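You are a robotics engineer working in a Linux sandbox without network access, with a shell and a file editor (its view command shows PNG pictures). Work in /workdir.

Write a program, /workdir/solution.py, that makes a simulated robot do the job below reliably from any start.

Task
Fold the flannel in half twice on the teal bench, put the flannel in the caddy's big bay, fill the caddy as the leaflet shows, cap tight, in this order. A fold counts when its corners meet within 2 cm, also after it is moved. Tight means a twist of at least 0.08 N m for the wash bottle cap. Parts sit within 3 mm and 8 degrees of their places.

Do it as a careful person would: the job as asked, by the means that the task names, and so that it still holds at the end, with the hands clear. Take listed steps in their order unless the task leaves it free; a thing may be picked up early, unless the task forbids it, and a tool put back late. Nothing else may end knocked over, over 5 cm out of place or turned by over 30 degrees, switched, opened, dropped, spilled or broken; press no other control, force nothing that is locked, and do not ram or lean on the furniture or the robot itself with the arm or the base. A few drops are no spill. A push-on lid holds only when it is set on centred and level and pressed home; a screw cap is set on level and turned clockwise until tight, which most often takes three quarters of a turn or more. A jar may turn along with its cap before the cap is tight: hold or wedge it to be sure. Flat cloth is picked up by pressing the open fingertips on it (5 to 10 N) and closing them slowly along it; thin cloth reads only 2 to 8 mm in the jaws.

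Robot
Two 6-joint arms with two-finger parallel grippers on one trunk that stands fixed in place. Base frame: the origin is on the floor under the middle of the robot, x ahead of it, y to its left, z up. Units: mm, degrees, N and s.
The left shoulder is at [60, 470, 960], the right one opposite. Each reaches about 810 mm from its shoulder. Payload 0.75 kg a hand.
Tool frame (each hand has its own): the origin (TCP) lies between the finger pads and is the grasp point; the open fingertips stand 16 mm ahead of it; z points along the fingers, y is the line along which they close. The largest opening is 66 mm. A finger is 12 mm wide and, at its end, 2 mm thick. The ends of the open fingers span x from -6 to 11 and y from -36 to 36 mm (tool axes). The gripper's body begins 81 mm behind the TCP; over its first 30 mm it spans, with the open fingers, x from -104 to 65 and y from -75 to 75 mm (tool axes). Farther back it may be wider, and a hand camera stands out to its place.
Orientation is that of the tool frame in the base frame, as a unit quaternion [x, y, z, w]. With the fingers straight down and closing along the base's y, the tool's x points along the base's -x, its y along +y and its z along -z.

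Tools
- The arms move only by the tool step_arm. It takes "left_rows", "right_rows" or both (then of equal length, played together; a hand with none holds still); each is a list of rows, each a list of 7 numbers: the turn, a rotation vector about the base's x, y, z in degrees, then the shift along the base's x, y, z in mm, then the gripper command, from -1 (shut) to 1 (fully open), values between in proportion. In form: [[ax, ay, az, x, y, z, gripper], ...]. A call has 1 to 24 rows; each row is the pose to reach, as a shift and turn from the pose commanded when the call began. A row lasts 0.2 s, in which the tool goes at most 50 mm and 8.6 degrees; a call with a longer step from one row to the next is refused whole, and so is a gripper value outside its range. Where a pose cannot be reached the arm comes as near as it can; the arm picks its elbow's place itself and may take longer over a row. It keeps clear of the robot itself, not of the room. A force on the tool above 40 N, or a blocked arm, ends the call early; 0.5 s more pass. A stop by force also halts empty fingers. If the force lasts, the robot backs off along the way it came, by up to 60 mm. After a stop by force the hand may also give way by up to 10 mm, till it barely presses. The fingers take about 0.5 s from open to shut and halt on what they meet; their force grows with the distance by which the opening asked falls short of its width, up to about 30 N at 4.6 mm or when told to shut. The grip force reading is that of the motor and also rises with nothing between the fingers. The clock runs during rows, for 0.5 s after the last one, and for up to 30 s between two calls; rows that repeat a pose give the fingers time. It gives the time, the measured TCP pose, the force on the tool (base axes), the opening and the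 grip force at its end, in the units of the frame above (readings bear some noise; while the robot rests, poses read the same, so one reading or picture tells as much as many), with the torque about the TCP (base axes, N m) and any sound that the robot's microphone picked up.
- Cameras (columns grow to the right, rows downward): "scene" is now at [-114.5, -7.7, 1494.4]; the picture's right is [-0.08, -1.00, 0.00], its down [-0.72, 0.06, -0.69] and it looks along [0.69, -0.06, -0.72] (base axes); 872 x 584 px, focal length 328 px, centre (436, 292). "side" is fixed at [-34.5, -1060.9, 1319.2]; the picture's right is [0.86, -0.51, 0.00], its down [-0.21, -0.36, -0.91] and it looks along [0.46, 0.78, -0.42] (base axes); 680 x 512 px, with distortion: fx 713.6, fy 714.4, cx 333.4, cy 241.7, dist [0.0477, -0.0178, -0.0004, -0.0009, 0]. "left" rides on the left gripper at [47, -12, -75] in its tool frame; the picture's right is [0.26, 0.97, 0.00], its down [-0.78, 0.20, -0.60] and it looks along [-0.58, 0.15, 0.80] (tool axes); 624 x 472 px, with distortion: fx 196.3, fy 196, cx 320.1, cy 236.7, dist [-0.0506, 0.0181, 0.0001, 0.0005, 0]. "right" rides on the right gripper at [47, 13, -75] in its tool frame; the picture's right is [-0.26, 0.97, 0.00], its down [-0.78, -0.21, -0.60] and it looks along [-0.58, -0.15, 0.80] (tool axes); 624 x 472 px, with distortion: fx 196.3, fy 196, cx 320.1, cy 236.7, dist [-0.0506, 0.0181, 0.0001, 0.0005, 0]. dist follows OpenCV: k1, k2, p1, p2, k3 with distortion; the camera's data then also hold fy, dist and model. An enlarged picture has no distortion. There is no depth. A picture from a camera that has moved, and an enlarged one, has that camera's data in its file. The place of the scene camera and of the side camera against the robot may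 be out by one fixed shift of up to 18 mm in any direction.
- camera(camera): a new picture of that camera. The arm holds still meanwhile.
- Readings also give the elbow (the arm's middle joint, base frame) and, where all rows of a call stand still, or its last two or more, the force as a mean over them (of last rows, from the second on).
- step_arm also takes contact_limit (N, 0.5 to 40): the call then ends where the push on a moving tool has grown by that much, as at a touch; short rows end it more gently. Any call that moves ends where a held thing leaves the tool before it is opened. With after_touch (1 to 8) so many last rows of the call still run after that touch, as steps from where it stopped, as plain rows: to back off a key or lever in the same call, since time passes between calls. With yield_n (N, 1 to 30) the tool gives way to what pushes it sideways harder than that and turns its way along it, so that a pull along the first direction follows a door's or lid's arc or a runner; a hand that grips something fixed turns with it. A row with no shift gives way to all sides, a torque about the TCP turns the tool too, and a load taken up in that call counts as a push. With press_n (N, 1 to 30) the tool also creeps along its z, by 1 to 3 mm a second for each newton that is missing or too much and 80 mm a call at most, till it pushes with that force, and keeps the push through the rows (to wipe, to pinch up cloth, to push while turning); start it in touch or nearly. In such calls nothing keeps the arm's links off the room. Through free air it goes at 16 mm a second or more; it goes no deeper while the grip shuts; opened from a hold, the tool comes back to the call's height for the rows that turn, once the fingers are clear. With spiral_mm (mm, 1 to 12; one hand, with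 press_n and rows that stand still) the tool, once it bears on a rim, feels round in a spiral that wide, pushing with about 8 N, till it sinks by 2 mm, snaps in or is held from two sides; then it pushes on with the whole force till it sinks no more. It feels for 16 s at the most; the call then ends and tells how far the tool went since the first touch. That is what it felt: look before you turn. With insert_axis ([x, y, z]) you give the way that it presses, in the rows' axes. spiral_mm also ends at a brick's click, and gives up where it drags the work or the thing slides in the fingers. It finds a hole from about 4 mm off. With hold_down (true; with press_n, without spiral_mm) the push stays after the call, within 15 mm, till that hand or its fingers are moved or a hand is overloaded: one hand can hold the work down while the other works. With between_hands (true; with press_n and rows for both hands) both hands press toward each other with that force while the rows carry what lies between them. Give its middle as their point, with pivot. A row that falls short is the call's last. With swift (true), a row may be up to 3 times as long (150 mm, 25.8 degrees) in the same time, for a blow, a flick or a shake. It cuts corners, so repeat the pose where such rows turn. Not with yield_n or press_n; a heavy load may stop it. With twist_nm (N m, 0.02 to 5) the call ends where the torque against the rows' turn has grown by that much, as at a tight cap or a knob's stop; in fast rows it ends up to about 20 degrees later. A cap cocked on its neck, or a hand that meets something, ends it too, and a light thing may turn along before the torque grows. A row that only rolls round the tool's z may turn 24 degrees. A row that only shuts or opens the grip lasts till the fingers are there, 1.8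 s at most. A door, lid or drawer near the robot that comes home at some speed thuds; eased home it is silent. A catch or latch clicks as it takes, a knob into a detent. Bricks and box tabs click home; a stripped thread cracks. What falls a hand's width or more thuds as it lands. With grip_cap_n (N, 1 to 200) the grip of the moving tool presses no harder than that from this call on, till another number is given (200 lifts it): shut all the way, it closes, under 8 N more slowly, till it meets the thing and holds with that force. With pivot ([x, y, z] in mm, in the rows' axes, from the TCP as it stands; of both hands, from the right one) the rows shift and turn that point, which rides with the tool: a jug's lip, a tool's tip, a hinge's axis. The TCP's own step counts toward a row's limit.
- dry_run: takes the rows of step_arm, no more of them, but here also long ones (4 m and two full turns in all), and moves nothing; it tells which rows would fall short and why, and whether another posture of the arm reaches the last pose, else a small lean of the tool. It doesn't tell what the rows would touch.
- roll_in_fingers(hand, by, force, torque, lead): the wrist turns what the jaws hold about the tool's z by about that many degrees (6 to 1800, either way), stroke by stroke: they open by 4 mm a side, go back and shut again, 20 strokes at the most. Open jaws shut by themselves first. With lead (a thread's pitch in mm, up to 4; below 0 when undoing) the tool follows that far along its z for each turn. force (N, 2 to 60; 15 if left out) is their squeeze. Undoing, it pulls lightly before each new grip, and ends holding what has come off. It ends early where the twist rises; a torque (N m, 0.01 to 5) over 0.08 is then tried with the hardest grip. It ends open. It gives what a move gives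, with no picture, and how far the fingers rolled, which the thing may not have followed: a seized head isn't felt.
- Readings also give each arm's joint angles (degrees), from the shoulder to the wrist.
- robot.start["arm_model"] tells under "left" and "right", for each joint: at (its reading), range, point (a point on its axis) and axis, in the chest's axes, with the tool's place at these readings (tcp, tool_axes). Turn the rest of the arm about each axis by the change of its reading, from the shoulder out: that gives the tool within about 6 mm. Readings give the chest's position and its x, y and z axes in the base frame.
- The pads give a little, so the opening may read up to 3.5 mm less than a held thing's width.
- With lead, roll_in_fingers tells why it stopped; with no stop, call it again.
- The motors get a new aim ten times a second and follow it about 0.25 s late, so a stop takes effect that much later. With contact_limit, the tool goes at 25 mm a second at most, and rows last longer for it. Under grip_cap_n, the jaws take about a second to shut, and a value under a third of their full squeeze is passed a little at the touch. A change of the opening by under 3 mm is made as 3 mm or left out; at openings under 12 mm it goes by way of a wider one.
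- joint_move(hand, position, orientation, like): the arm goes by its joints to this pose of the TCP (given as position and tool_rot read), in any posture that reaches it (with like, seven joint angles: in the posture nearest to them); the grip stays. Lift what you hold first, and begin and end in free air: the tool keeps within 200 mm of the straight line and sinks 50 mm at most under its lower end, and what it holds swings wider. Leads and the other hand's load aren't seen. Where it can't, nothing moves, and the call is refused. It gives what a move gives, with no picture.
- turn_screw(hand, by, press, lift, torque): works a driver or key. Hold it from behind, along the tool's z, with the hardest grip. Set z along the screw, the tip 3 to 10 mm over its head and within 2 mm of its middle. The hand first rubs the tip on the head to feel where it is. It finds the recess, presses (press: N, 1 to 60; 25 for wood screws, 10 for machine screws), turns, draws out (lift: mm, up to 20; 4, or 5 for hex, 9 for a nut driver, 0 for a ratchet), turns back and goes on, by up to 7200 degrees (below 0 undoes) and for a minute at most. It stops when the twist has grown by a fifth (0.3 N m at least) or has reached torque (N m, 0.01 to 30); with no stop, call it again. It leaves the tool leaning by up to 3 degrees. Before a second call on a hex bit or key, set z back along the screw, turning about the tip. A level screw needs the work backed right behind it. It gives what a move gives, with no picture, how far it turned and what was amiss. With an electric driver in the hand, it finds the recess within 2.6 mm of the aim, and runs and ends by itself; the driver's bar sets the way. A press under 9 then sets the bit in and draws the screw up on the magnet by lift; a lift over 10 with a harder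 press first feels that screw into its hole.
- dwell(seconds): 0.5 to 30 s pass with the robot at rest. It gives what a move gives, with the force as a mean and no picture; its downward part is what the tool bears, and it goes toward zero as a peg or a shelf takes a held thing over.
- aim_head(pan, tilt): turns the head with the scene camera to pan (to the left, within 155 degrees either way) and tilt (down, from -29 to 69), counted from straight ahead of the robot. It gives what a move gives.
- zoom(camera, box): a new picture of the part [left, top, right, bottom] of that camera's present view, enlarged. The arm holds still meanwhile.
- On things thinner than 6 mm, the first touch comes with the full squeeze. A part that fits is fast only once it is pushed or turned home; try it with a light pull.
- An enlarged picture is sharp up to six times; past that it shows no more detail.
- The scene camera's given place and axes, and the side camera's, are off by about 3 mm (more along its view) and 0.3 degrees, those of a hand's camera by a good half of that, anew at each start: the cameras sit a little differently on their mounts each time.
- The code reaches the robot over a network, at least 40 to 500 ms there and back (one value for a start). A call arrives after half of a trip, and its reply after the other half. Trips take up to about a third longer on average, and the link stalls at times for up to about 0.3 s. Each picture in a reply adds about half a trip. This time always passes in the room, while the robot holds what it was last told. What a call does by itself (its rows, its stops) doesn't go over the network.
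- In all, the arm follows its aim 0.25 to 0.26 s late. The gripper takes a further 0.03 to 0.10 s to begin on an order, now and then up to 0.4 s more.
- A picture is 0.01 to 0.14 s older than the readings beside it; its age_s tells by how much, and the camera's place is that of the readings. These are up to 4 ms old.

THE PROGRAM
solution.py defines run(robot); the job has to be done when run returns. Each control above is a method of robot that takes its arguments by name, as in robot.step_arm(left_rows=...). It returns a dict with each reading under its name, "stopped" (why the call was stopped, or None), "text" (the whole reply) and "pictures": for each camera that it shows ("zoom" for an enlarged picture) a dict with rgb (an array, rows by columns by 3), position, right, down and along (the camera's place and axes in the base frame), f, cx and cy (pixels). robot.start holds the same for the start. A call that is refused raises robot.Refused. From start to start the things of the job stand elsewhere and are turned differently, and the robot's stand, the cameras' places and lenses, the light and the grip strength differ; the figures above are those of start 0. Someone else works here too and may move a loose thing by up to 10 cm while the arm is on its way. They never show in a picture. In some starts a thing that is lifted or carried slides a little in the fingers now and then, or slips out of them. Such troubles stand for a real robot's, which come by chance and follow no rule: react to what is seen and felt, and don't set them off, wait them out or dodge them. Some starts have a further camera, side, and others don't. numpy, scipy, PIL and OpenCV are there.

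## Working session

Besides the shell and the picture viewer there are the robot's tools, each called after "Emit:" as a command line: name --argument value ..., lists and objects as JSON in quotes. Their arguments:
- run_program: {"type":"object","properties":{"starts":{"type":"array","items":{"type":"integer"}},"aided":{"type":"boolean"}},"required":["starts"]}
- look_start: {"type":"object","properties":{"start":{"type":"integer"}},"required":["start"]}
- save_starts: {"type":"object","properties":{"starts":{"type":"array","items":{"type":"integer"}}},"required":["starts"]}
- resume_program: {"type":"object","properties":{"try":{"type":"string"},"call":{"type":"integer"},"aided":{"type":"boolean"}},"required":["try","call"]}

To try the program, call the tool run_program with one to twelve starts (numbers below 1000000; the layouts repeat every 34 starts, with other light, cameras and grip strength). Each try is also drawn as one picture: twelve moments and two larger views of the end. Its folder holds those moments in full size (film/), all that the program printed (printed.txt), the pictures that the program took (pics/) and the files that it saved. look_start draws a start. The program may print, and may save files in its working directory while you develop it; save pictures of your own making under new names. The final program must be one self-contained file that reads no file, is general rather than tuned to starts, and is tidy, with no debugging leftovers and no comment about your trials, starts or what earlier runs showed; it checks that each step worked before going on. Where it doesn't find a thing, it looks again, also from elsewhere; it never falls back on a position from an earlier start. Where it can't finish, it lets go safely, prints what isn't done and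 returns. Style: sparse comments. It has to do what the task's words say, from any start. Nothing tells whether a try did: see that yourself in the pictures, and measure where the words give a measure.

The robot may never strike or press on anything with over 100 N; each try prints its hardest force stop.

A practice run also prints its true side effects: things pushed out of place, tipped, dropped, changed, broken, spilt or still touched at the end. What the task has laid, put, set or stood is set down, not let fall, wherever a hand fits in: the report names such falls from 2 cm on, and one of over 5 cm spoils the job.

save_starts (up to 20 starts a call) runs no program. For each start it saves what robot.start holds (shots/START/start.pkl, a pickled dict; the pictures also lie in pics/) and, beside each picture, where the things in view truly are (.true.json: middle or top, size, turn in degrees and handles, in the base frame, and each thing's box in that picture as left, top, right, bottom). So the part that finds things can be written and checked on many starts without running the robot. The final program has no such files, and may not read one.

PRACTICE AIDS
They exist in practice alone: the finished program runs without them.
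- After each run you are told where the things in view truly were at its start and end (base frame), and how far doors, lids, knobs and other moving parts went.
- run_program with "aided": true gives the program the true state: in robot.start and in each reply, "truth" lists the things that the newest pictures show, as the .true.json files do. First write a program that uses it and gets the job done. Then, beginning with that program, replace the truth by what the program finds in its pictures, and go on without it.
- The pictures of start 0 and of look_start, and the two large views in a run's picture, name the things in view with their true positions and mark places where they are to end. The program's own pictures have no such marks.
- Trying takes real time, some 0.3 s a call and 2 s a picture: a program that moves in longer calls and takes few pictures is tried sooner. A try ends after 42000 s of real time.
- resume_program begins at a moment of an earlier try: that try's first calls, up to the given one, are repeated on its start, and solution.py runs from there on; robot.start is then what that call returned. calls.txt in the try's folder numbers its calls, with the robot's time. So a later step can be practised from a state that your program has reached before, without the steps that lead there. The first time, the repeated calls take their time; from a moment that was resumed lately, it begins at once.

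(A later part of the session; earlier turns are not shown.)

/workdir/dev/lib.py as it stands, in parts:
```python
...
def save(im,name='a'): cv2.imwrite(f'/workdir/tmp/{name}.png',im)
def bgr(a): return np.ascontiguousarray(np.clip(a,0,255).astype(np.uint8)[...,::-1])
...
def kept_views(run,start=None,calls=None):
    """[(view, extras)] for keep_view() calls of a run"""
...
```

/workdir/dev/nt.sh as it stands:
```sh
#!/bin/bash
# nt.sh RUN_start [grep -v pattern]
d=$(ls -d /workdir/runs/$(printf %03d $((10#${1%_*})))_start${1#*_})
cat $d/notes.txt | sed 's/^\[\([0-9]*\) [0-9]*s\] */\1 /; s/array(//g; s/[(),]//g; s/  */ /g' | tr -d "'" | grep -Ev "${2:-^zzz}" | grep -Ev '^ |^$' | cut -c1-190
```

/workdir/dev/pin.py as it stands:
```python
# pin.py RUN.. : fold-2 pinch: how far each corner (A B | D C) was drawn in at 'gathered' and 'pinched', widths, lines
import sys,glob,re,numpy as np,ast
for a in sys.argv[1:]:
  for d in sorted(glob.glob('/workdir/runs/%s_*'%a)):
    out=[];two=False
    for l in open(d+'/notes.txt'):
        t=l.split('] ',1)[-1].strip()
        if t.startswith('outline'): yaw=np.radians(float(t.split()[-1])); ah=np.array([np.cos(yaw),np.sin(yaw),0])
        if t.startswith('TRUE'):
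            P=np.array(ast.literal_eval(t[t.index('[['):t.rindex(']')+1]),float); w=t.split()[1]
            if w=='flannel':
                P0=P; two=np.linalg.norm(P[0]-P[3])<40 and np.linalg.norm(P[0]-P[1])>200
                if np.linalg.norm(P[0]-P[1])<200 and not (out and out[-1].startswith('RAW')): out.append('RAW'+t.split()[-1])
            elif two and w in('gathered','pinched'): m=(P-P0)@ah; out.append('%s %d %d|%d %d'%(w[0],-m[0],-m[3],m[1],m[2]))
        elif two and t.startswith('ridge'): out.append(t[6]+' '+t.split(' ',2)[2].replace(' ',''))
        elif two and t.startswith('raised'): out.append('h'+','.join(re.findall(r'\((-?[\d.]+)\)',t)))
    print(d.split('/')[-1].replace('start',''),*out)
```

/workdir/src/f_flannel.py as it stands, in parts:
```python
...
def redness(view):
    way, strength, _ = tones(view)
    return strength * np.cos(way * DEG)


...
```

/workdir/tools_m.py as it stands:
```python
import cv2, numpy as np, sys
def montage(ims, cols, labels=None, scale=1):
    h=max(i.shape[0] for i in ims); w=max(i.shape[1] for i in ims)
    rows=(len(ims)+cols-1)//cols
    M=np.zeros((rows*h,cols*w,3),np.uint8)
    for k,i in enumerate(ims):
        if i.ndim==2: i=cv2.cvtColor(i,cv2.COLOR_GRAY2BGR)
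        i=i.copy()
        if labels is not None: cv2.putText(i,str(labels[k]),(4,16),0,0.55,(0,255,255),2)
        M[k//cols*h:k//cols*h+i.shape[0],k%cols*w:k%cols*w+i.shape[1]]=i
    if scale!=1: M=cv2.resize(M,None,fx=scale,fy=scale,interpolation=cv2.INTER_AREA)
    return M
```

```bash
cd /workdir/dev && cat pk.py && grep -n "def cloth_note" -A16 harness.py && ./nt.sh 162_27 'press|tips|slid' | head -30 | cut -c1-260
```

```text
# pk.py RUN[_start] : per look at the packet: call, B/C/D relative to A in the packet's frame (along: + = sticks out; side: + = inside), max
import sys,glob,re,numpy as np,ast
for a in sys.argv[1:]:
  for d in sorted(glob.glob('/workdir/runs/%s'%(a.replace('_','_start') if '_' in a else a+'_*'))):
    out=[];head=None;ev=''
    for l in open(d+'/notes.txt'):
        m=re.match(r'\[(\d+) \d+s\] *(.*)',l)
        if not m: continue
        n,t=m.groups()
        if t.startswith('packet '):
            yaw,h=map(float,t.split()[-2:]); q=round((45-h)/90)%4; head=yaw+90-90*q; size=re.findall(r'\] \[ ?([\d.]+) +([\d.]+)',t)[0]; stag=re.findall(r'stagger (\d+)',t)
        elif t.startswith(('knock','tuck')): ev+=' K(%s)'%','.join('%.0f'%float(x) for x in t.split()[1:])
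        elif t.startswith('crease'): ev+=' X'
        elif t.startswith(('STOPPED','TROUBLE','squared','stowed')): ev+=' '+t[:12]
        elif t.startswith('TRUE flannel'): f=t[t.index('AB'):]; out.append('f'+f.replace(' ','')) if int(f.split()[1])<60 or int(f.split()[3])<60 else 0
        elif t.startswith('TRUE packet'):
            P=np.array(ast.literal_eval(t[t.index('['):t.rindex(']')+1]),float); c,s=np.cos(np.radians(head)),np.sin(np.radians(head))
            Q=(P-P[0])[:,:2]@np.array([[c,-s],[s,c]])
            out.append('%s\n  %s q%d y%.0f %.0fx%.0f %s t%.0f m%s s%s'%(ev,n,q,yaw,*map(float,size),' '.join('%d,%d'%tuple(Q[k].round()) for k in (3,2,1)),float(t.split('top')[1].split()[0]),t.split()[-1],''.join(stag))); ev=''
    print(d.split('/')[-1],' '.join(out),ev)
84:def cloth_note(job, view, what, **more):
85-    keep_view(view, what=what, **more)
86-    f = true_thing(job.robot, 'flannel'); c = true_thing(job.robot, 'record care caddy')
87-    if c: job.off = np.r_[job.caddy[:2, 3] - c[0]['centre'][:2], 0]
88-    if not f: return
89-    P = np.array(f[0]['own_corners']) + getattr(job, 'off', 0) - UP * BENCH
90-    D = np.linalg.norm(P[:, None] - P[None], axis=2)
91-    note('   TRUE', what, np.round(P).astype(int).tolist(), 'top', f[0]['top_z'] - BENCH, 'AB %.0f DC %.0f max %.0f' % (D[0, 3], D[1, 2], D.max()))
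92-def _stopped(self, *a):
93-    Exception.__init__(self, *a); note('STOPPED', *a)
94-Stopped.__init__ = _stopped
7 survey 0.75 0.95 913 [ 482.43 -121.64 753.19] [-0.1 -0.01 -0.07]
9 sight left 0.85 389 [-3.76 -6.72 -2.45 1.96 -2.79 1.36]
11 sight left 0.84 186 [-0.65 0.41 -0.37 0.05 -0.34 0.06]
13 sight left 0.83 388 [-2.57 1.41 -1.17 -0.14 -0.02 -0.02]
15 sight left 0.77 290 [-1.81 0.68 -0.78 0.02 -0.2 -0.08]
17 sight left 0.89 424 [ 0.12 -0.48 -0.57 0.15 -0.23 0.02]
21 sight right 0.88 362 [-3.53 2.67 -1.44 -1.66 -2.78 3.43]
23 sight right 0.92 584 [-1.62 2.23 -0.99 0.1 -0.21 0.09]
25 sight right 0.94 405 [-0.95 0.24 0.14 -0.2 0.02 0.11]
27 sight right 0.77 339 [-0.16 0.13 -0.56 -0.05 0.01 0.13]
29 sight right 0.97 682 [ 0.04 0.1 -0.78 -0.03 -0.14 -0.02]
31 CHECKPOINT cal
32 outline [[305.0 378.0] [353.0 83.0] [651.0 125.0] [605.0 421.0]] [315.47 307.47] 8.56
32 TRUE flannel [[309 382 1] [356 84 1] [657 126 1] [610 424 3]] top 4.00 AB 304 DC 304 max 432
44 outline [[264.0 306.0] [282.0 7.0] [583.0 20.0] [566.0 319.0]] [313.39 307.72] 2.91
44 TRUE flannel [[268 309 1] [285 8 1] [588 20 1] [570 322 3]] top 3.00 AB 302 DC 303 max 431
44 CHECKPOINT placed1
48 line left 4.50
49 line right 1.25
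56 TRUE pinched [[284 310 1] [302 8 1] [567 17 1] [547 319 3]] top 16.00 AB 263 DC 265 max 407
57 ridge left 2.10 [-40.2 42.0]
58 ridge right 1.90 [-41.2 42.5]
60 TRUE lifted [[415 315 23] [425 16 26] [434 18 23] [421 311 31]] top 176.00 AB 11 DC 10 max 299
61 CHECKPOINT hung1
64 CHECKPOINT fold1
69 outline [[366.0 315.0] [365.0 15.0] [517.0 8.0] [524.0 307.0]] [160.41 305.3 ] -1.45
69 TRUE flannel [[367 317 2] [368 14 2] [369 13 1] [380 314 1]] top 14.00 AB 13 DC 2 max 304
83 outline [[276.0 138.0] [291.0 -7.0] [588.0 19.0] [575.0 166.0]] [303.75 153.97] 5.28
83 TRUE flannel [[580 167 3] [279 140 2] [278 138 1] [578 154 1]] top 14.00 AB 13 DC 2 max 303
83 CHECKPOINT placed2
```

```bash
cd /workdir/dev && cat > f1.py <<'E'
# f1.py RUN..: fold-1 result: B-A, C-D in the strip's frame (along +: short), pinch data
import sys,glob,re,numpy as np,ast
for a in sys.argv[1:]:
  for d in sorted(glob.glob('/workdir/runs/%s'%(a.replace('_','_start') if '_' in a else a+'_*'))):
    L=[re.sub(r'\[\d+ \d+s\] *','',l.strip()) for l in open(d+'/notes.txt')]
    if 'CHECKPOINT fold1' not in L: continue
    k=L.index('CHECKPOINT fold1'); g=lambda t: np.array(ast.literal_eval(t[t.index('['):t.rindex(']')+1]),float)
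    P=g(next(t for t in L[k:] if t.startswith('TRUE flannel'))); H=[g(t) for t in L[:k] if t.startswith('TRUE lifted')]
    print(d.split('/')[-1],'B-A',P[3]-P[0],'C-D',P[2]-P[1],'hang z',H[-1][:,2] if H else '',[t[6:] for t in L[:k] if t.startswith('ridge')])
E
python3 f1.py 105 116 123 134 135 144 146 156 162
```

```text
Traceback (most recent call last):
  File "/workdir/dev/f1.py", line 8, in <module>
    P=g(next(t for t in L[k:] if t.startswith('TRUE flannel'))); H=[g(t) for t in L[:k] if t.startswith('TRUE lifted')]
        ~~~~^^^^^^^^^^^^^^^^^^^^^^^^^^^^^^^^^^^^^^^^^^^^^^^^^^
StopIteration
```

```bash
cd /workdir/dev && python3 f1.py 116 118 119 123 134 144 146 156 162; grep -h "TRUE" ../runs/105_*/notes.txt | tail -4
```

```text
116_start22 B-A [-1. -3.  3.] C-D [ 3. -3.  2.] hang z  ['left 2.20 [np.float64(-37.49999999999996), np.float64(46.75)]', 'right 2.20 [np.float64(-41.25), np.float64(40.49999999999996)]']
116_start24 B-A [-5.  0.  3.] C-D [9. 1. 1.] hang z  ['left 2.80 [np.float64(-37.99999999999999), np.float64(46.249999999999964)]', 'right 2.80 [np.float64(-40.49999999999997), np.float64(41.25000000000001)]']
116_start5 B-A [-3. -3.  3.] C-D [ 4. -4.  2.] hang z  ['left 4.00 [np.float64(-42.00000000000002), np.float64(44.00000000000005)]', 'right 2.80 [np.float64(-40.75000000000001), np.float64(40.74999999999995)]']
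118_start22 B-A [26.  9.  0.] C-D [-26.  13.   0.] hang z [35. 42.  6. 43.] ['left 2.90 [-32.5, 31.8]', 'right 2.20 [-33.0, 51.8]']
118_start24 B-A [40.  9.  0.] C-D [ 5.  8. -1.] hang z [ 1. 39. 27. 34.] ['left 2.50 [-47.5, 38.0]', 'right 2.20 [-41.3, 45.5]']
118_start5 B-A [ 2. -8. -2.] C-D [ 1. -7. -1.] hang z [47. 31. 25. 39.] ['left 3.10 [-31.3, 32.2]', 'right 2.20 [-43.5, 44.5]']
119_start24 B-A [12. -3. -2.] C-D [ 5. -2. -1.] hang z [22. 29. 24. 29.] ['left 1.90 [-38.8, 43.2]', 'right 1.90 [-40.2, 43.5]']
119_start5 B-A [12. -2. -2.] C-D [ 3. -2. -1.] hang z [21. 36. 32. 28.] ['left 4.70 [-42.5, 42.5]', 'right 2.20 [-40.0, 42.7]']
123_start22 B-A [11. -3. -2.] C-D [ 5. -3.  0.] hang z [20. 29. 25. 28.] ['left 2.20 [-40.0, 44.2]', 'right 1.80 [-41.5, 41.0]']
123_start24 B-A [12. -2. -2.] C-D [ 2. -1. -1.] hang z [21. 37. 35. 27.] ['left 2.20 [-39.5, 43.5]', 'right 1.90 [-40.7, 42.5]']
123_start28 B-A [11. -3. -2.] C-D [ 3. -3. -1.] hang z [19. 29. 24. 26.] ['left 2.10 [-38.5, 48.3]', 'right 2.10 [-40.7, 42.2]']
123_start5 B-A [10. -3. -2.] C-D [ 2. -2. -1.] hang z [21. 34. 31. 28.] ['left 6.80 [-42.3, 44.0]', 'right 2.20 [-42.3, 41.5]']
144_start1 B-A [11. -3. -2.] C-D [ 2. -2. -1.] hang z [21. 33. 28. 29.] ['left 1.90 [-39.3, 44.3]', 'right 1.90 [-41.0, 41.8]']
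144_start13 B-A [12. -2. -2.] C-D [ 1. -2. -1.] hang z [21. 32. 28. 29.] ['left 2.00 [-39.5, 43.2]', 'right 2.00 [-40.8, 42.5]']
144_start28 B-A [10. -5. -2.] C-D [ 3. -4. -1.] hang z [21. 31. 25. 26.] ['left 2.10 [-39.5, 46.8]', 'right 2.10 [-40.2, 42.5]']
144_start5 B-A [11. -2. -2.] C-D [ 1. -2. -1.] hang z [20. 33. 29. 26.] ['left 2.20 [-43.3, 42.5]', 'right 2.20 [-41.5, 42.0]']
146_start1 B-A [12. -2. -2.] C-D [ 1. -1. -1.] hang z [21. 31. 29. 29.] ['left 1.90 [-40.0, 43.8]', 'right 1.90 [-41.8, 40.3]']
146_start13 B-A [11. -2. -2.] C-D [ 1. -2. -1.] hang z [22. 32. 28. 27.] ['left 2.00 [-38.3, 45.0]', 'right 2.00 [-38.7, 47.2]']
146_start14 B-A [10. -1. -2.] C-D [ 4.  1. -2.] hang z [20. 28. 26. 28.] ['left 2.00 [-38.5, 46.2]', 'right 2.00 [-43.5, 40.7]']
146_start28 B-A [ 9. -4. -2.] C-D [ 3. -3. -1.] hang z [20. 29. 27. 25.] ['left 2.10 [-39.2, 47.0]', 'right 2.10 [-40.2, 42.0]']
146_start3 B-A [12. -3. -2.] C-D [ 2. -2. -1.] hang z [22. 29. 26. 30.] ['left 2.20 [-41.3, 42.8]', 'right 2.20 [-44.3, 41.3]']
146_start5 B-A [10. -2. -2.] C-D [ 3. -1. -1.] hang z [21. 30. 26. 26.] ['left 2.20 [-40.0, 45.3]', 'right 2.20 [-42.0, 41.3]']
156_start1 B-A [11. -4. -2.] C-D [ 3. -2. -1.] hang z [21. 30. 26. 29.] ['left 1.90 [-41.5, 42.0]', 'right 1.90 [-38.0, 44.8]']
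156_start13 B-A [11. -2. -2.] C-D [ 1. -2. -1.] hang z [22. 29. 28. 28.] ['left 2.30 [-38.0, 45.3]', 'right 2.00 [-40.7, 42.7]']
156_start2 B-A [11. -3. -2.] C-D [ 2. -3. -1.] hang z [21. 25. 22. 29.] ['left 3.50 [-38.3, 46.0]', 'right 2.00 [-40.8, 44.0]']
156_start28 B-A [11. -3. -2.] C-D [ 3. -3. -1.] hang z [20. 33. 32. 25.] ['left 2.10 [-40.2, 45.2]', 'right 2.10 [-41.0, 41.7]']
156_start3 B-A [11. -4. -2.] C-D [ 5. -4.  0.] hang z [24. 28. 25. 31.] ['left 2.20 [-39.2, 44.0]', 'right 2.20 [-40.0, 43.5]']
156_start5 B-A [12. -4. -2.] C-D [ 3. -2. -1.] hang z [20. 30. 26. 29.] ['left 5.30 [-41.5, 43.5]', 'right 2.20 [-39.5, 44.3]']
162_start0 B-A [12. -1. -2.] C-D [ 2. -1. -1.] hang z [23. 28. 26. 29.] ['left 2.20 [-38.5, 44.0]', 'right 2.20 [-41.5, 42.8]']
162_start12 B-A [11. -4. -2.] C-D [ 4. -2. -1.] hang z [23. 28. 25. 30.] ['left 2.00 [-39.8, 43.0]', 'right 2.00 [-41.5, 41.8]']
162_start14 B-A [11. -2. -2.] C-D [ 2. -2. -1.] hang z [21. 31. 28. 28.] ['left 2.00 [-39.8, 45.3]', 'right 2.00 [-42.0, 41.8]']
162_start27 B-A [13. -3. -1.] C-D [ 1. -1. -1.] hang z [23. 26. 23. 31.] ['left 2.10 [-40.2, 42.0]', 'right 1.90 [-41.2, 42.5]']
162_start4 B-A [12. -3. -2.] C-D [ 1. -1. -1.] hang z [21. 33. 32. 27.] ['left 2.20 [-37.8, 45.5]', 'right 2.20 [-40.3, 42.3]']
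162_start7 B-A [12. -2. -1.] C-D [ 3. -1. -1.] hang z [22. 28. 25. 29.] ['left 2.00 [-39.5, 44.0]', 'right 2.00 [-43.5, 40.7]']
162_start8 B-A [15. -1. -1.] C-D [ 1.  1. -2.] hang z [24. 30. 28. 32.] ['left 2.00 [-41.5, 41.8]', 'right 2.00 [-42.2, 42.2]']
162_start9 B-A [12. -3. -1.] C-D [ 2. -1. -1.] hang z [21. 33. 31. 28.] ['left 2.20 [-40.2, 44.0]', 'right 2.20 [-40.8, 43.2]']
[52 113s]    TRUE lifted [[449, 258, 21], [430, -42, 29], [433, -45, 28], [455, 254, 29]] top 179.00 AB 11 DC 4 max 304
[55 120s]    TRUE half [[526, 253, 1], [507, -45, 1], [513, -50, 3], [525, 252, 4]] top 63.00 AB 3 DC 8 max 303
[57 122s]    TRUE laid [[504, 255, 1], [487, -47, 1], [488, -49, 3], [498, 252, 4]] top 22.00 AB 7 DC 3 max 304
[64 139s]    TRUE flannel [[504, 255, 1], [487, -47, 1], [488, -50, 3], [499, 252, 4]] top 16.00 AB 7 DC 4 max 305
```

```bash
cd /workdir/dev && for s in 4 8 12 14 7 9 27; do echo == $s; grep -E "crease|TRUE pressed|CHECKPOINT (beside|draped|inside|stowed)|dragged" ../runs/162_start$s/notes.txt | cut -c1-150 | tr '\n' ' '; echo; done; cat kv2.py
```

```text
== 4
[205 465s] CHECKPOINT beside [213 491s]   crease 2.20 [217 500s] CHECKPOINT draped [223 506s]    TRUE pressed [[581, 86, 1], [579, 101, 4], [579, 101, 2], [575, 100, 1]] top 47.00 AB 15 DC 2 max 15 [231 526s] CHECKPOINT inside [236 540s]    TRUE dragged [[634, 26, 9], [634, 27, 13], [634, 26, 11], [626, 26, 9]] top 40.00 AB 8 DC 2 max 9 [240 548s] CHECKPOINT stowed 
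== 8
[208 437s] CHECKPOINT beside [217 458s]   crease 2.50 [221 468s] CHECKPOINT draped [227 473s]    TRUE pressed [[606, -27, 1], [590, -3, 5], [590, -3, 3], [594, -4, 1]] top 46.00 AB 26 DC 2 max 29 [235 493s] CHECKPOINT inside [241 506s]    TRUE dragged [[647, -87, 9], [638, -77, 13], [638, -77, 11], [643, -78, 9]] top 29.00 AB 10 DC 2 max 14 [245 514s] CHECKPOINT stowed 
== 12
[212 473s] CHECKPOINT beside [222 496s]   crease 2.00 [226 505s] CHECKPOINT draped [232 511s]    TRUE pressed [[546, 130, 1], [532, 157, 2], [532, 155, 1], [535, 137, 2]] top 48.00 AB 13 DC 2 max 30 [240 530s] CHECKPOINT inside [246 546s]    TRUE dragged [[583, 74, 9], [569, 76, 13], [567, 76, 9], [573, 75, 9]] top 46.00 AB 10 DC 4 max 16 [250 554s] CHECKPOINT inside+ [255 568s]    TRUE dragged [[590, 74, 9], [576, 76, 12], [575, 76, 9], [580, 74, 9]] top 46.00 AB 10 DC 3 max 15 [259 576s] CHECKPOINT stowed 
== 14
[256 635s] CHECKPOINT beside [265 663s]   crease 3.70 [269 674s] CHECKPOINT draped [275 681s]    TRUE pressed [[581, -17, 1], [563, 5, 3], [558, 8, 2], [562, 3, 1]] top 41.00 AB 28 DC 6 max 34 [283 702s] CHECKPOINT inside [288 717s]    TRUE dragged [[575, -73, 9], [553, -73, 21], [551, -73, 12], [557, -73, 9]] top 32.00 AB 18 DC 9 max 25 [292 725s] CHECKPOINT inside+ [298 741s]    TRUE dragged [[580, -73, 9], [560, -73, 20], [559, -73, 11], [564, -73, 10]] top 33.00 AB 16 DC 9 max 23 [302 749s] CHECKPOINT stowed 
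== 7
[204 418s] CHECKPOINT beside [213 437s]   crease 2.00 [217 446s] CHECKPOINT draped [223 451s]    TRUE pressed [[521, 87, 1], [523, 97, 7], [524, 101, 4], [514, 91, 1]] top 43.00 AB 8 DC 5 max 15 [231 469s] CHECKPOINT inside [238 484s]    TRUE dragged [[537, 24, 9], [536, 38, 32], [537, 24, 12], [529, 24, 9]] top 39.00 AB 8 DC 24 max 28 [242 491s] CHECKPOINT stowed 
== 9
[213 476s] CHECKPOINT beside [222 503s]   crease 2.30 [226 518s] CHECKPOINT draped [232 524s]    TRUE pressed [[567, 36, 1], [573, 38, 4], [570, 49, 3], [556, 40, 2]] top 44.00 AB 12 DC 11 max 17 [240 544s] CHECKPOINT inside [245 558s]    TRUE dragged [[586, -31, 9], [592, -18, 23], [589, -31, 11], [574, -32, 10]] top 41.00 AB 12 DC 18 max 26 [249 566s] CHECKPOINT stowed 
== 27
[202 422s] CHECKPOINT beside [211 447s]   crease 1.40 [215 456s] CHECKPOINT draped [221 461s]    TRUE pressed [[625, 36, 1], [621, 47, 7], [623, 47, 1], [601, 44, 1]] top 50.00 AB 25 DC 6 max 25 [234 489s]    TRUE dragged [[611, -26, 14], [607, -38, 17], [600, -23, 27], [587, -27, 11]] top 44.00 AB 24 DC 19 max 24 [238 496s] CHECKPOINT inside [244 511s]    TRUE dragged [[632, -28, 9], [628, -24, 27], [622, -26, 10], [609, -26, 9]] top 42.00 AB 23 DC 18 max 26 [248 518s] CHECKPOINT stowed 
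# kv2.py cols width RUN_start:call,call ... [crop=x0,y0,x1,y1 fractions]
from lib import *
cols,w=int(sys.argv[1]),int(sys.argv[2]); ims=[];names=[]
for a in sys.argv[3:]:
    rs,sel=a.split(':'); r,s=rs.split('_'); sel=sel.split(',')
    calls=[int(x) for x in sel if x.isdigit()] or None; whats=[x for x in sel if not x.isdigit()]
    for v,k in kept_views(int(r),int(s),calls):
        if whats and k.get('what') not in whats: continue
        im=bgr(v.rgb); ims.append(cv2.resize(im,(w,int(w*.68)),interpolation=cv2.INTER_AREA)); names.append(rs+' '+k['file'][-7:-4]+' '+str(k.get('what')))
save(montage(ims,cols,names,1.0)); print(len(ims))
```

```bash
cd /workdir/dev && cat > kc.py <<'E'
# kc.py cols width RUN_start:call,call ... : kept scene views cropped about the orange blob
from lib import *
cols,w=int(sys.argv[1]),int(sys.argv[2]); ims=[];names=[]
import re,ast
for a in sys.argv[3:]:
    rs,sel=a.split(':'); r,s=rs.split('_'); calls=[int(x) for x in sel.split(',')]
    T={int(m[1]):np.array(ast.literal_eval(m[2]),float) for m in re.finditer(r'\[(\d+) \d+s\] +TRUE \w+ (\[\[.*\]\])',open('/workdir/runs/%03d_start%s/notes.txt'%(int(r),s)).read())}
    for v,k in kept_views(int(r),int(s),calls):
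        n=int(k['file'][-7:-4]); im=bgr(v.rgb)
        m=(S.redness(v)>0.62).astype(np.uint8); m=cv2.morphologyEx(cv2.morphologyEx(m,cv2.MORPH_OPEN,np.ones((7,7))),cv2.MORPH_CLOSE,np.ones((25,25)))
        _,lab,st,c=cv2.connectedComponentsWithStats(m); j=1+st[1:,4].argmax(); x,y,W,H=st[j,:4]; h=int(max(W,H*1.2)*.62); cx,cy=x+W//2,y+H//2
        ims.append(cv2.resize(cv2.getRectSubPix(im,(2*h,int(1.6*h)),(float(cx),float(cy))),(w,int(w*.8)),interpolation=cv2.INTER_CUBIC)); names.append(rs+' %d %s'%(n,k.get('what')))
save(montage(ims,cols,names,1.0)); print(len(ims))
E
head -20 lib.py; python3 kc.py 5 330 162_7:204,223,231,238,242 162_9:213,232,240,245,249 162_14:256,275,283,288,292 162_4:205,223,231,236,240
```

```text
import sys,glob,os,json,pickle,time
sys.path.insert(0,'/workdir')
from tools_m import montage
for _f in sorted(glob.glob('/workdir/src/[a-y]_*.py')): exec(compile(open(_f).read(),_f,'exec'))
np.set_printoptions(linewidth=200,suppress=True,precision=2)
def load_pic(path):
    d=json.load(open(path[:-4]+'.json')); d['rgb']=np.ascontiguousarray(cv2.imread(path)[...,::-1]); return d
def shot(k): return pickle.load(open(f'/workdir/shots/{k}/start.pkl','rb'))
def truth(k):
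    T={}
    for f in glob.glob(f'/workdir/shots/{k}/pics/*.true.json'):
        for th in json.load(open(f))['things']: T[(th['name'],tuple(th.get('centre',th.get('top'))))]=th
    return list(T.values())
def save(im,name='a'): cv2.imwrite(f'/workdir/tmp/{name}.png',im)
def bgr(a): return np.ascontiguousarray(np.clip(a,0,255).astype(np.uint8)[...,::-1])
def dots(view,px,K=2,box=None,im=None,col=(255,255,255)):
    box=np.array(box if box is not None else [0,0,*view.size]).astype(int)
    if im is None: im=cv2.resize(bgr(view.rgb[box[1]:box[3],box[0]:box[2]]),None,fx=K,fy=K,interpolation=cv2.INTER_CUBIC)
    for u in px: cv2.circle(im,tuple(int(a) for a in (u-box[:2]+.5)*K),1,col,-1)
    return imTraceback (most recent call last):
  File "/workdir/dev/kc.py", line 10, in <module>
    m=(S.redness(v)>0.62).astype(np.uint8); m=cv2.morphologyEx(cv2.morphologyEx(m,cv2.MORPH_OPEN,np.ones((7,7))),cv2.MORPH_CLOSE,np.ones((25,25)))
       ^
NameError: name 'S' is not defined. Did you mean: 's'?
```

```bash
cd /workdir/dev && sed -i 's/S.redness/redness/' kc.py && python3 kc.py 5 330 162_7:204,223,231,238,242 162_9:213,232,240,245,249 162_14:256,275,283,288,292 162_4:205,223,231,236,240
```

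```text
20
```

View /workdir/tmp/a.png

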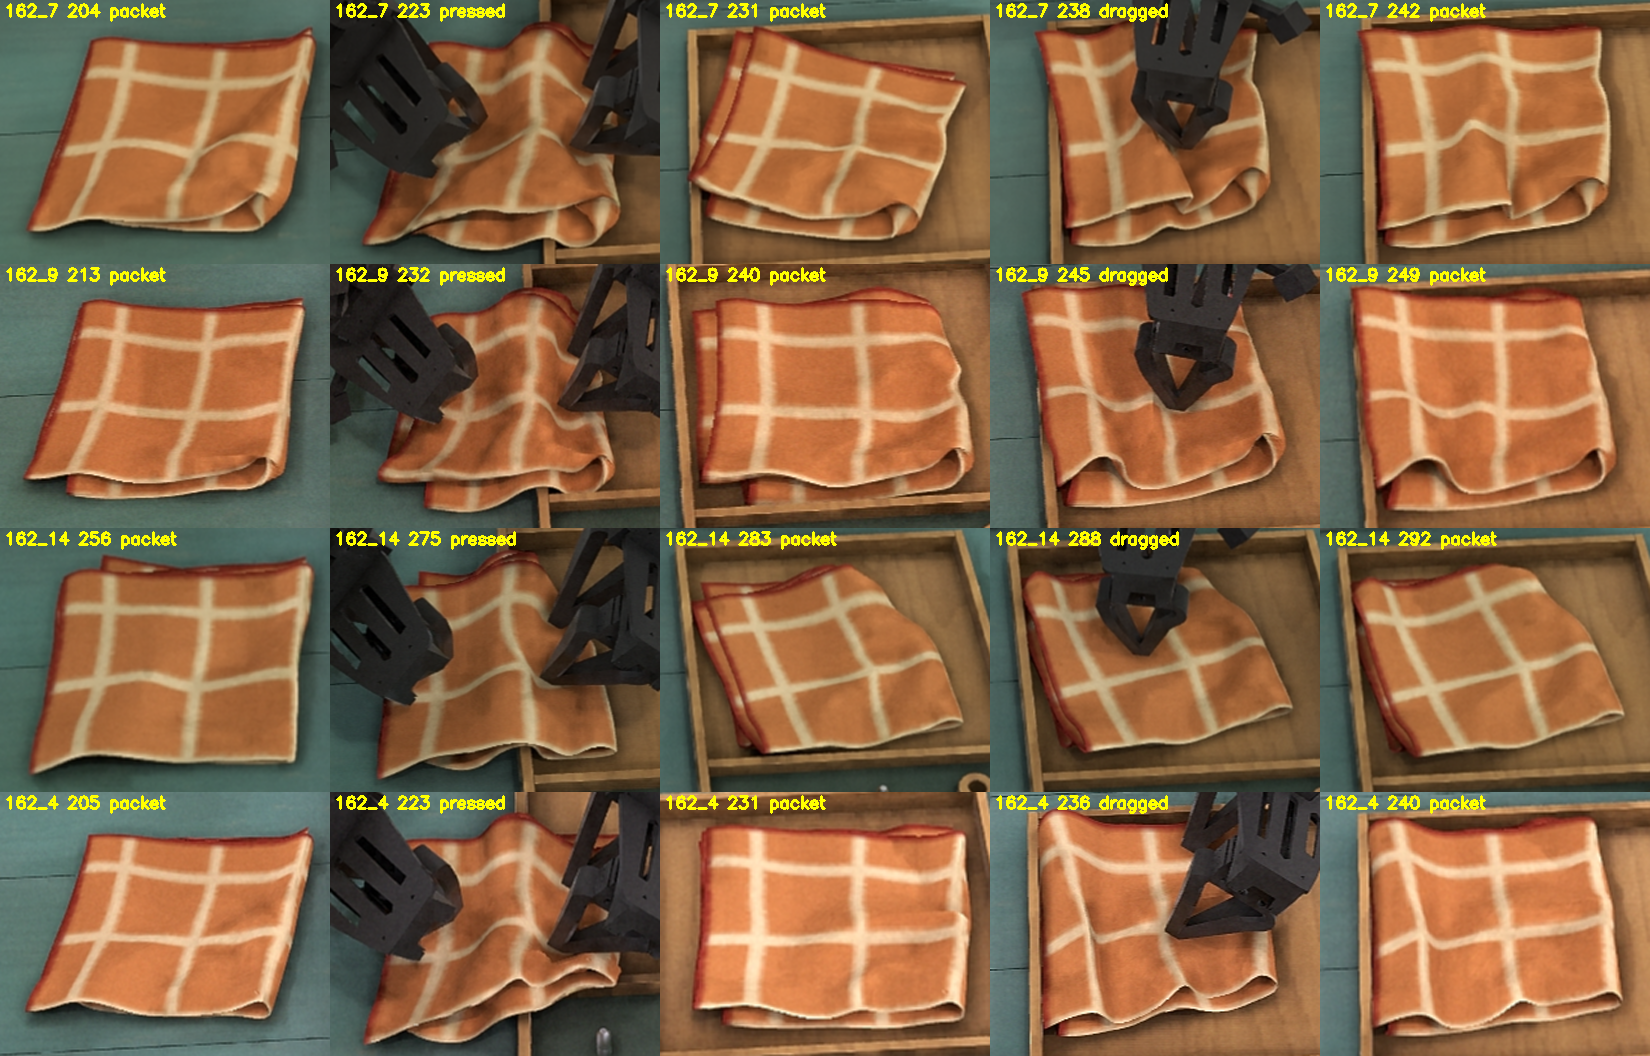

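```bash
cd /workdir/dev && python3 pin.py 156 162 | cut -c1-220; for s in 0 27 7 9 4 8 12 14; do echo -n "162_$s:"; awk '/CHECKPOINT placed2/{f=1} f&&/TRUE (gathered|pinched|lifted|flannel)/{printf "%s,", substr($1,2)} /CHECKPOINT turned/{exit}' ../runs/162_start$s/notes.txt | sed 's/,$/ /'; done > /tmp/sel; cat /tmp/sel
```

```text
156_1 g 18 17|15 16 h2.0,0.4 p 14 14|17 17 l 3.80[-43.7,46.5] r 3.50[None,39.7] RAW30
156_13 g 17 14|12 12 h1.7,0.8 p 16 12|14 15 l 3.10[-44.7,46.5] r 2.00[-45.2,44.2] RAW22
156_2 g 10 9|11 12 h4.3,1.2 p 18 15|12 13 l 3.30[-46.2,43.7] r 2.20[-43.5,47.8] RAW29
156_28 g 9 10|12 13 h3.4,-0.2 p 13 12|13 13 l 3.80[-48.0,44.7] r 2.10[-48.8,None] RAW23
156_3 g 15 11|21 19 h1.4,0.5 p 12 11|21 21 l 3.60[-40.0,50.2] r 2.50[None,None] RAW34
156_5 g 15 15|18 17 h2.9,0.6 p 14 12|19 18 l 3.40[-41.2,48.0] r 3.10[-43.7,45.3] RAW22
162_0 g 12 11|19 18 h1.1,0.2 p 13 5|17 11 l 2.20[-42.0,47.7] r 2.90[-48.5,None] RAW102
162_12 g 14 12|21 20 h1.2,2.0 p 12 11|25 20 l 3.00[-36.8,48.8] r 1.80[None,None] RAW28
162_14 g 14 15|11 12 h1.8,0.1 p 13 13|13 13 l 7.80[-46.3,45.8] r 3.70[-44.0,44.8] RAW28
162_27 g 16 15|14 15 h1.1,1.7 p 15 16|13 14 l 6.10[-44.8,44.8] r 2.20[-45.0,None] RAW29
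162_4 g 14 13|18 18 h2.6,0.5 p 10 9|19 19 l 7.00[-40.8,50.0] r 8.90[-49.2,None] RAW14
162_7 g 13 12|19 19 h2.5,0.4 p 11 12|20 19 l 4.40[-40.0,48.3] r 3.60[-49.0,33.8] RAW14
162_8 g 16 14|15 16 h1.7,-0.3 p 12 11|17 17 l 3.90[-41.5,50.7] r 3.50[-44.0,46.0] RAW31
162_9 g 13 10|17 17 h2.2,-0.1 p 13 11|17 18 l 6.50[-43.0,47.3] r 1.80[None,None] RAW26
162_0:95,98,102,113 162_27:93,96,100,109 162_7:95,98,102,111 162_9:95,98,102,113 162_4:96,99,103,112 162_8:97,100,104,113 162_12:101,104,108,117 162_14:106,109,113,122 
```

```bash
cd /workdir/dev && python3 kc.py 8 210 162_0:102,113 162_27:100,109 162_7:102,111 162_9:102,113 162_4:103,112 162_8:104,113 162_12:108,117 162_14:113,122 && python3 kc.py 4 400 162_0:102,113 162_27:100,109 162_7:102,111 162_9:102,113 162_4:103,112 162_8:104,113 162_12:108,117 162_14:113,122; for s in 0 27 7 9 4 8 12 14; do grep "TRUE lifted" ../runs/162_start$s/notes.txt | tail -1 | cut -c1-110; done
```

```text
16
16
[102 190s]    TRUE lifted [[394, 186, 23], [366, 183, 30], [364, 144, 1], [425, 111, 1]] top 179.00 AB 84 DC 4
[100 188s]    TRUE lifted [[445, 149, 24], [413, 148, 32], [413, 145, 23], [444, 135, 25]] top 178.00 AB 14 DC
[102 188s]    TRUE lifted [[387, 185, 24], [374, 182, 29], [377, 180, 22], [384, 182, 24]] top 186.00 AB 4 DC 
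[102 214s]    TRUE lifted [[392, 140, 21], [374, 128, 26], [376, 122, 19], [388, 128, 21]] top 178.00 AB 13 DC
[103 212s]    TRUE lifted [[441, 194, 22], [422, 192, 27], [425, 186, 19], [437, 192, 21]] top 185.00 AB 5 DC 
[104 195s]    TRUE lifted [[446, 108, 26], [429, 98, 30], [432, 89, 23], [436, 97, 24]] top 178.00 AB 15 DC 12
[108 221s]    TRUE lifted [[404, 260, 27], [373, 229, 33], [379, 228, 24], [398, 249, 28]] top 176.00 AB 13 DC
[113 262s]    TRUE lifted [[388, 102, 24], [364, 97, 33], [378, 84, 21], [383, 95, 23]] top 179.00 AB 9 DC 23 
```

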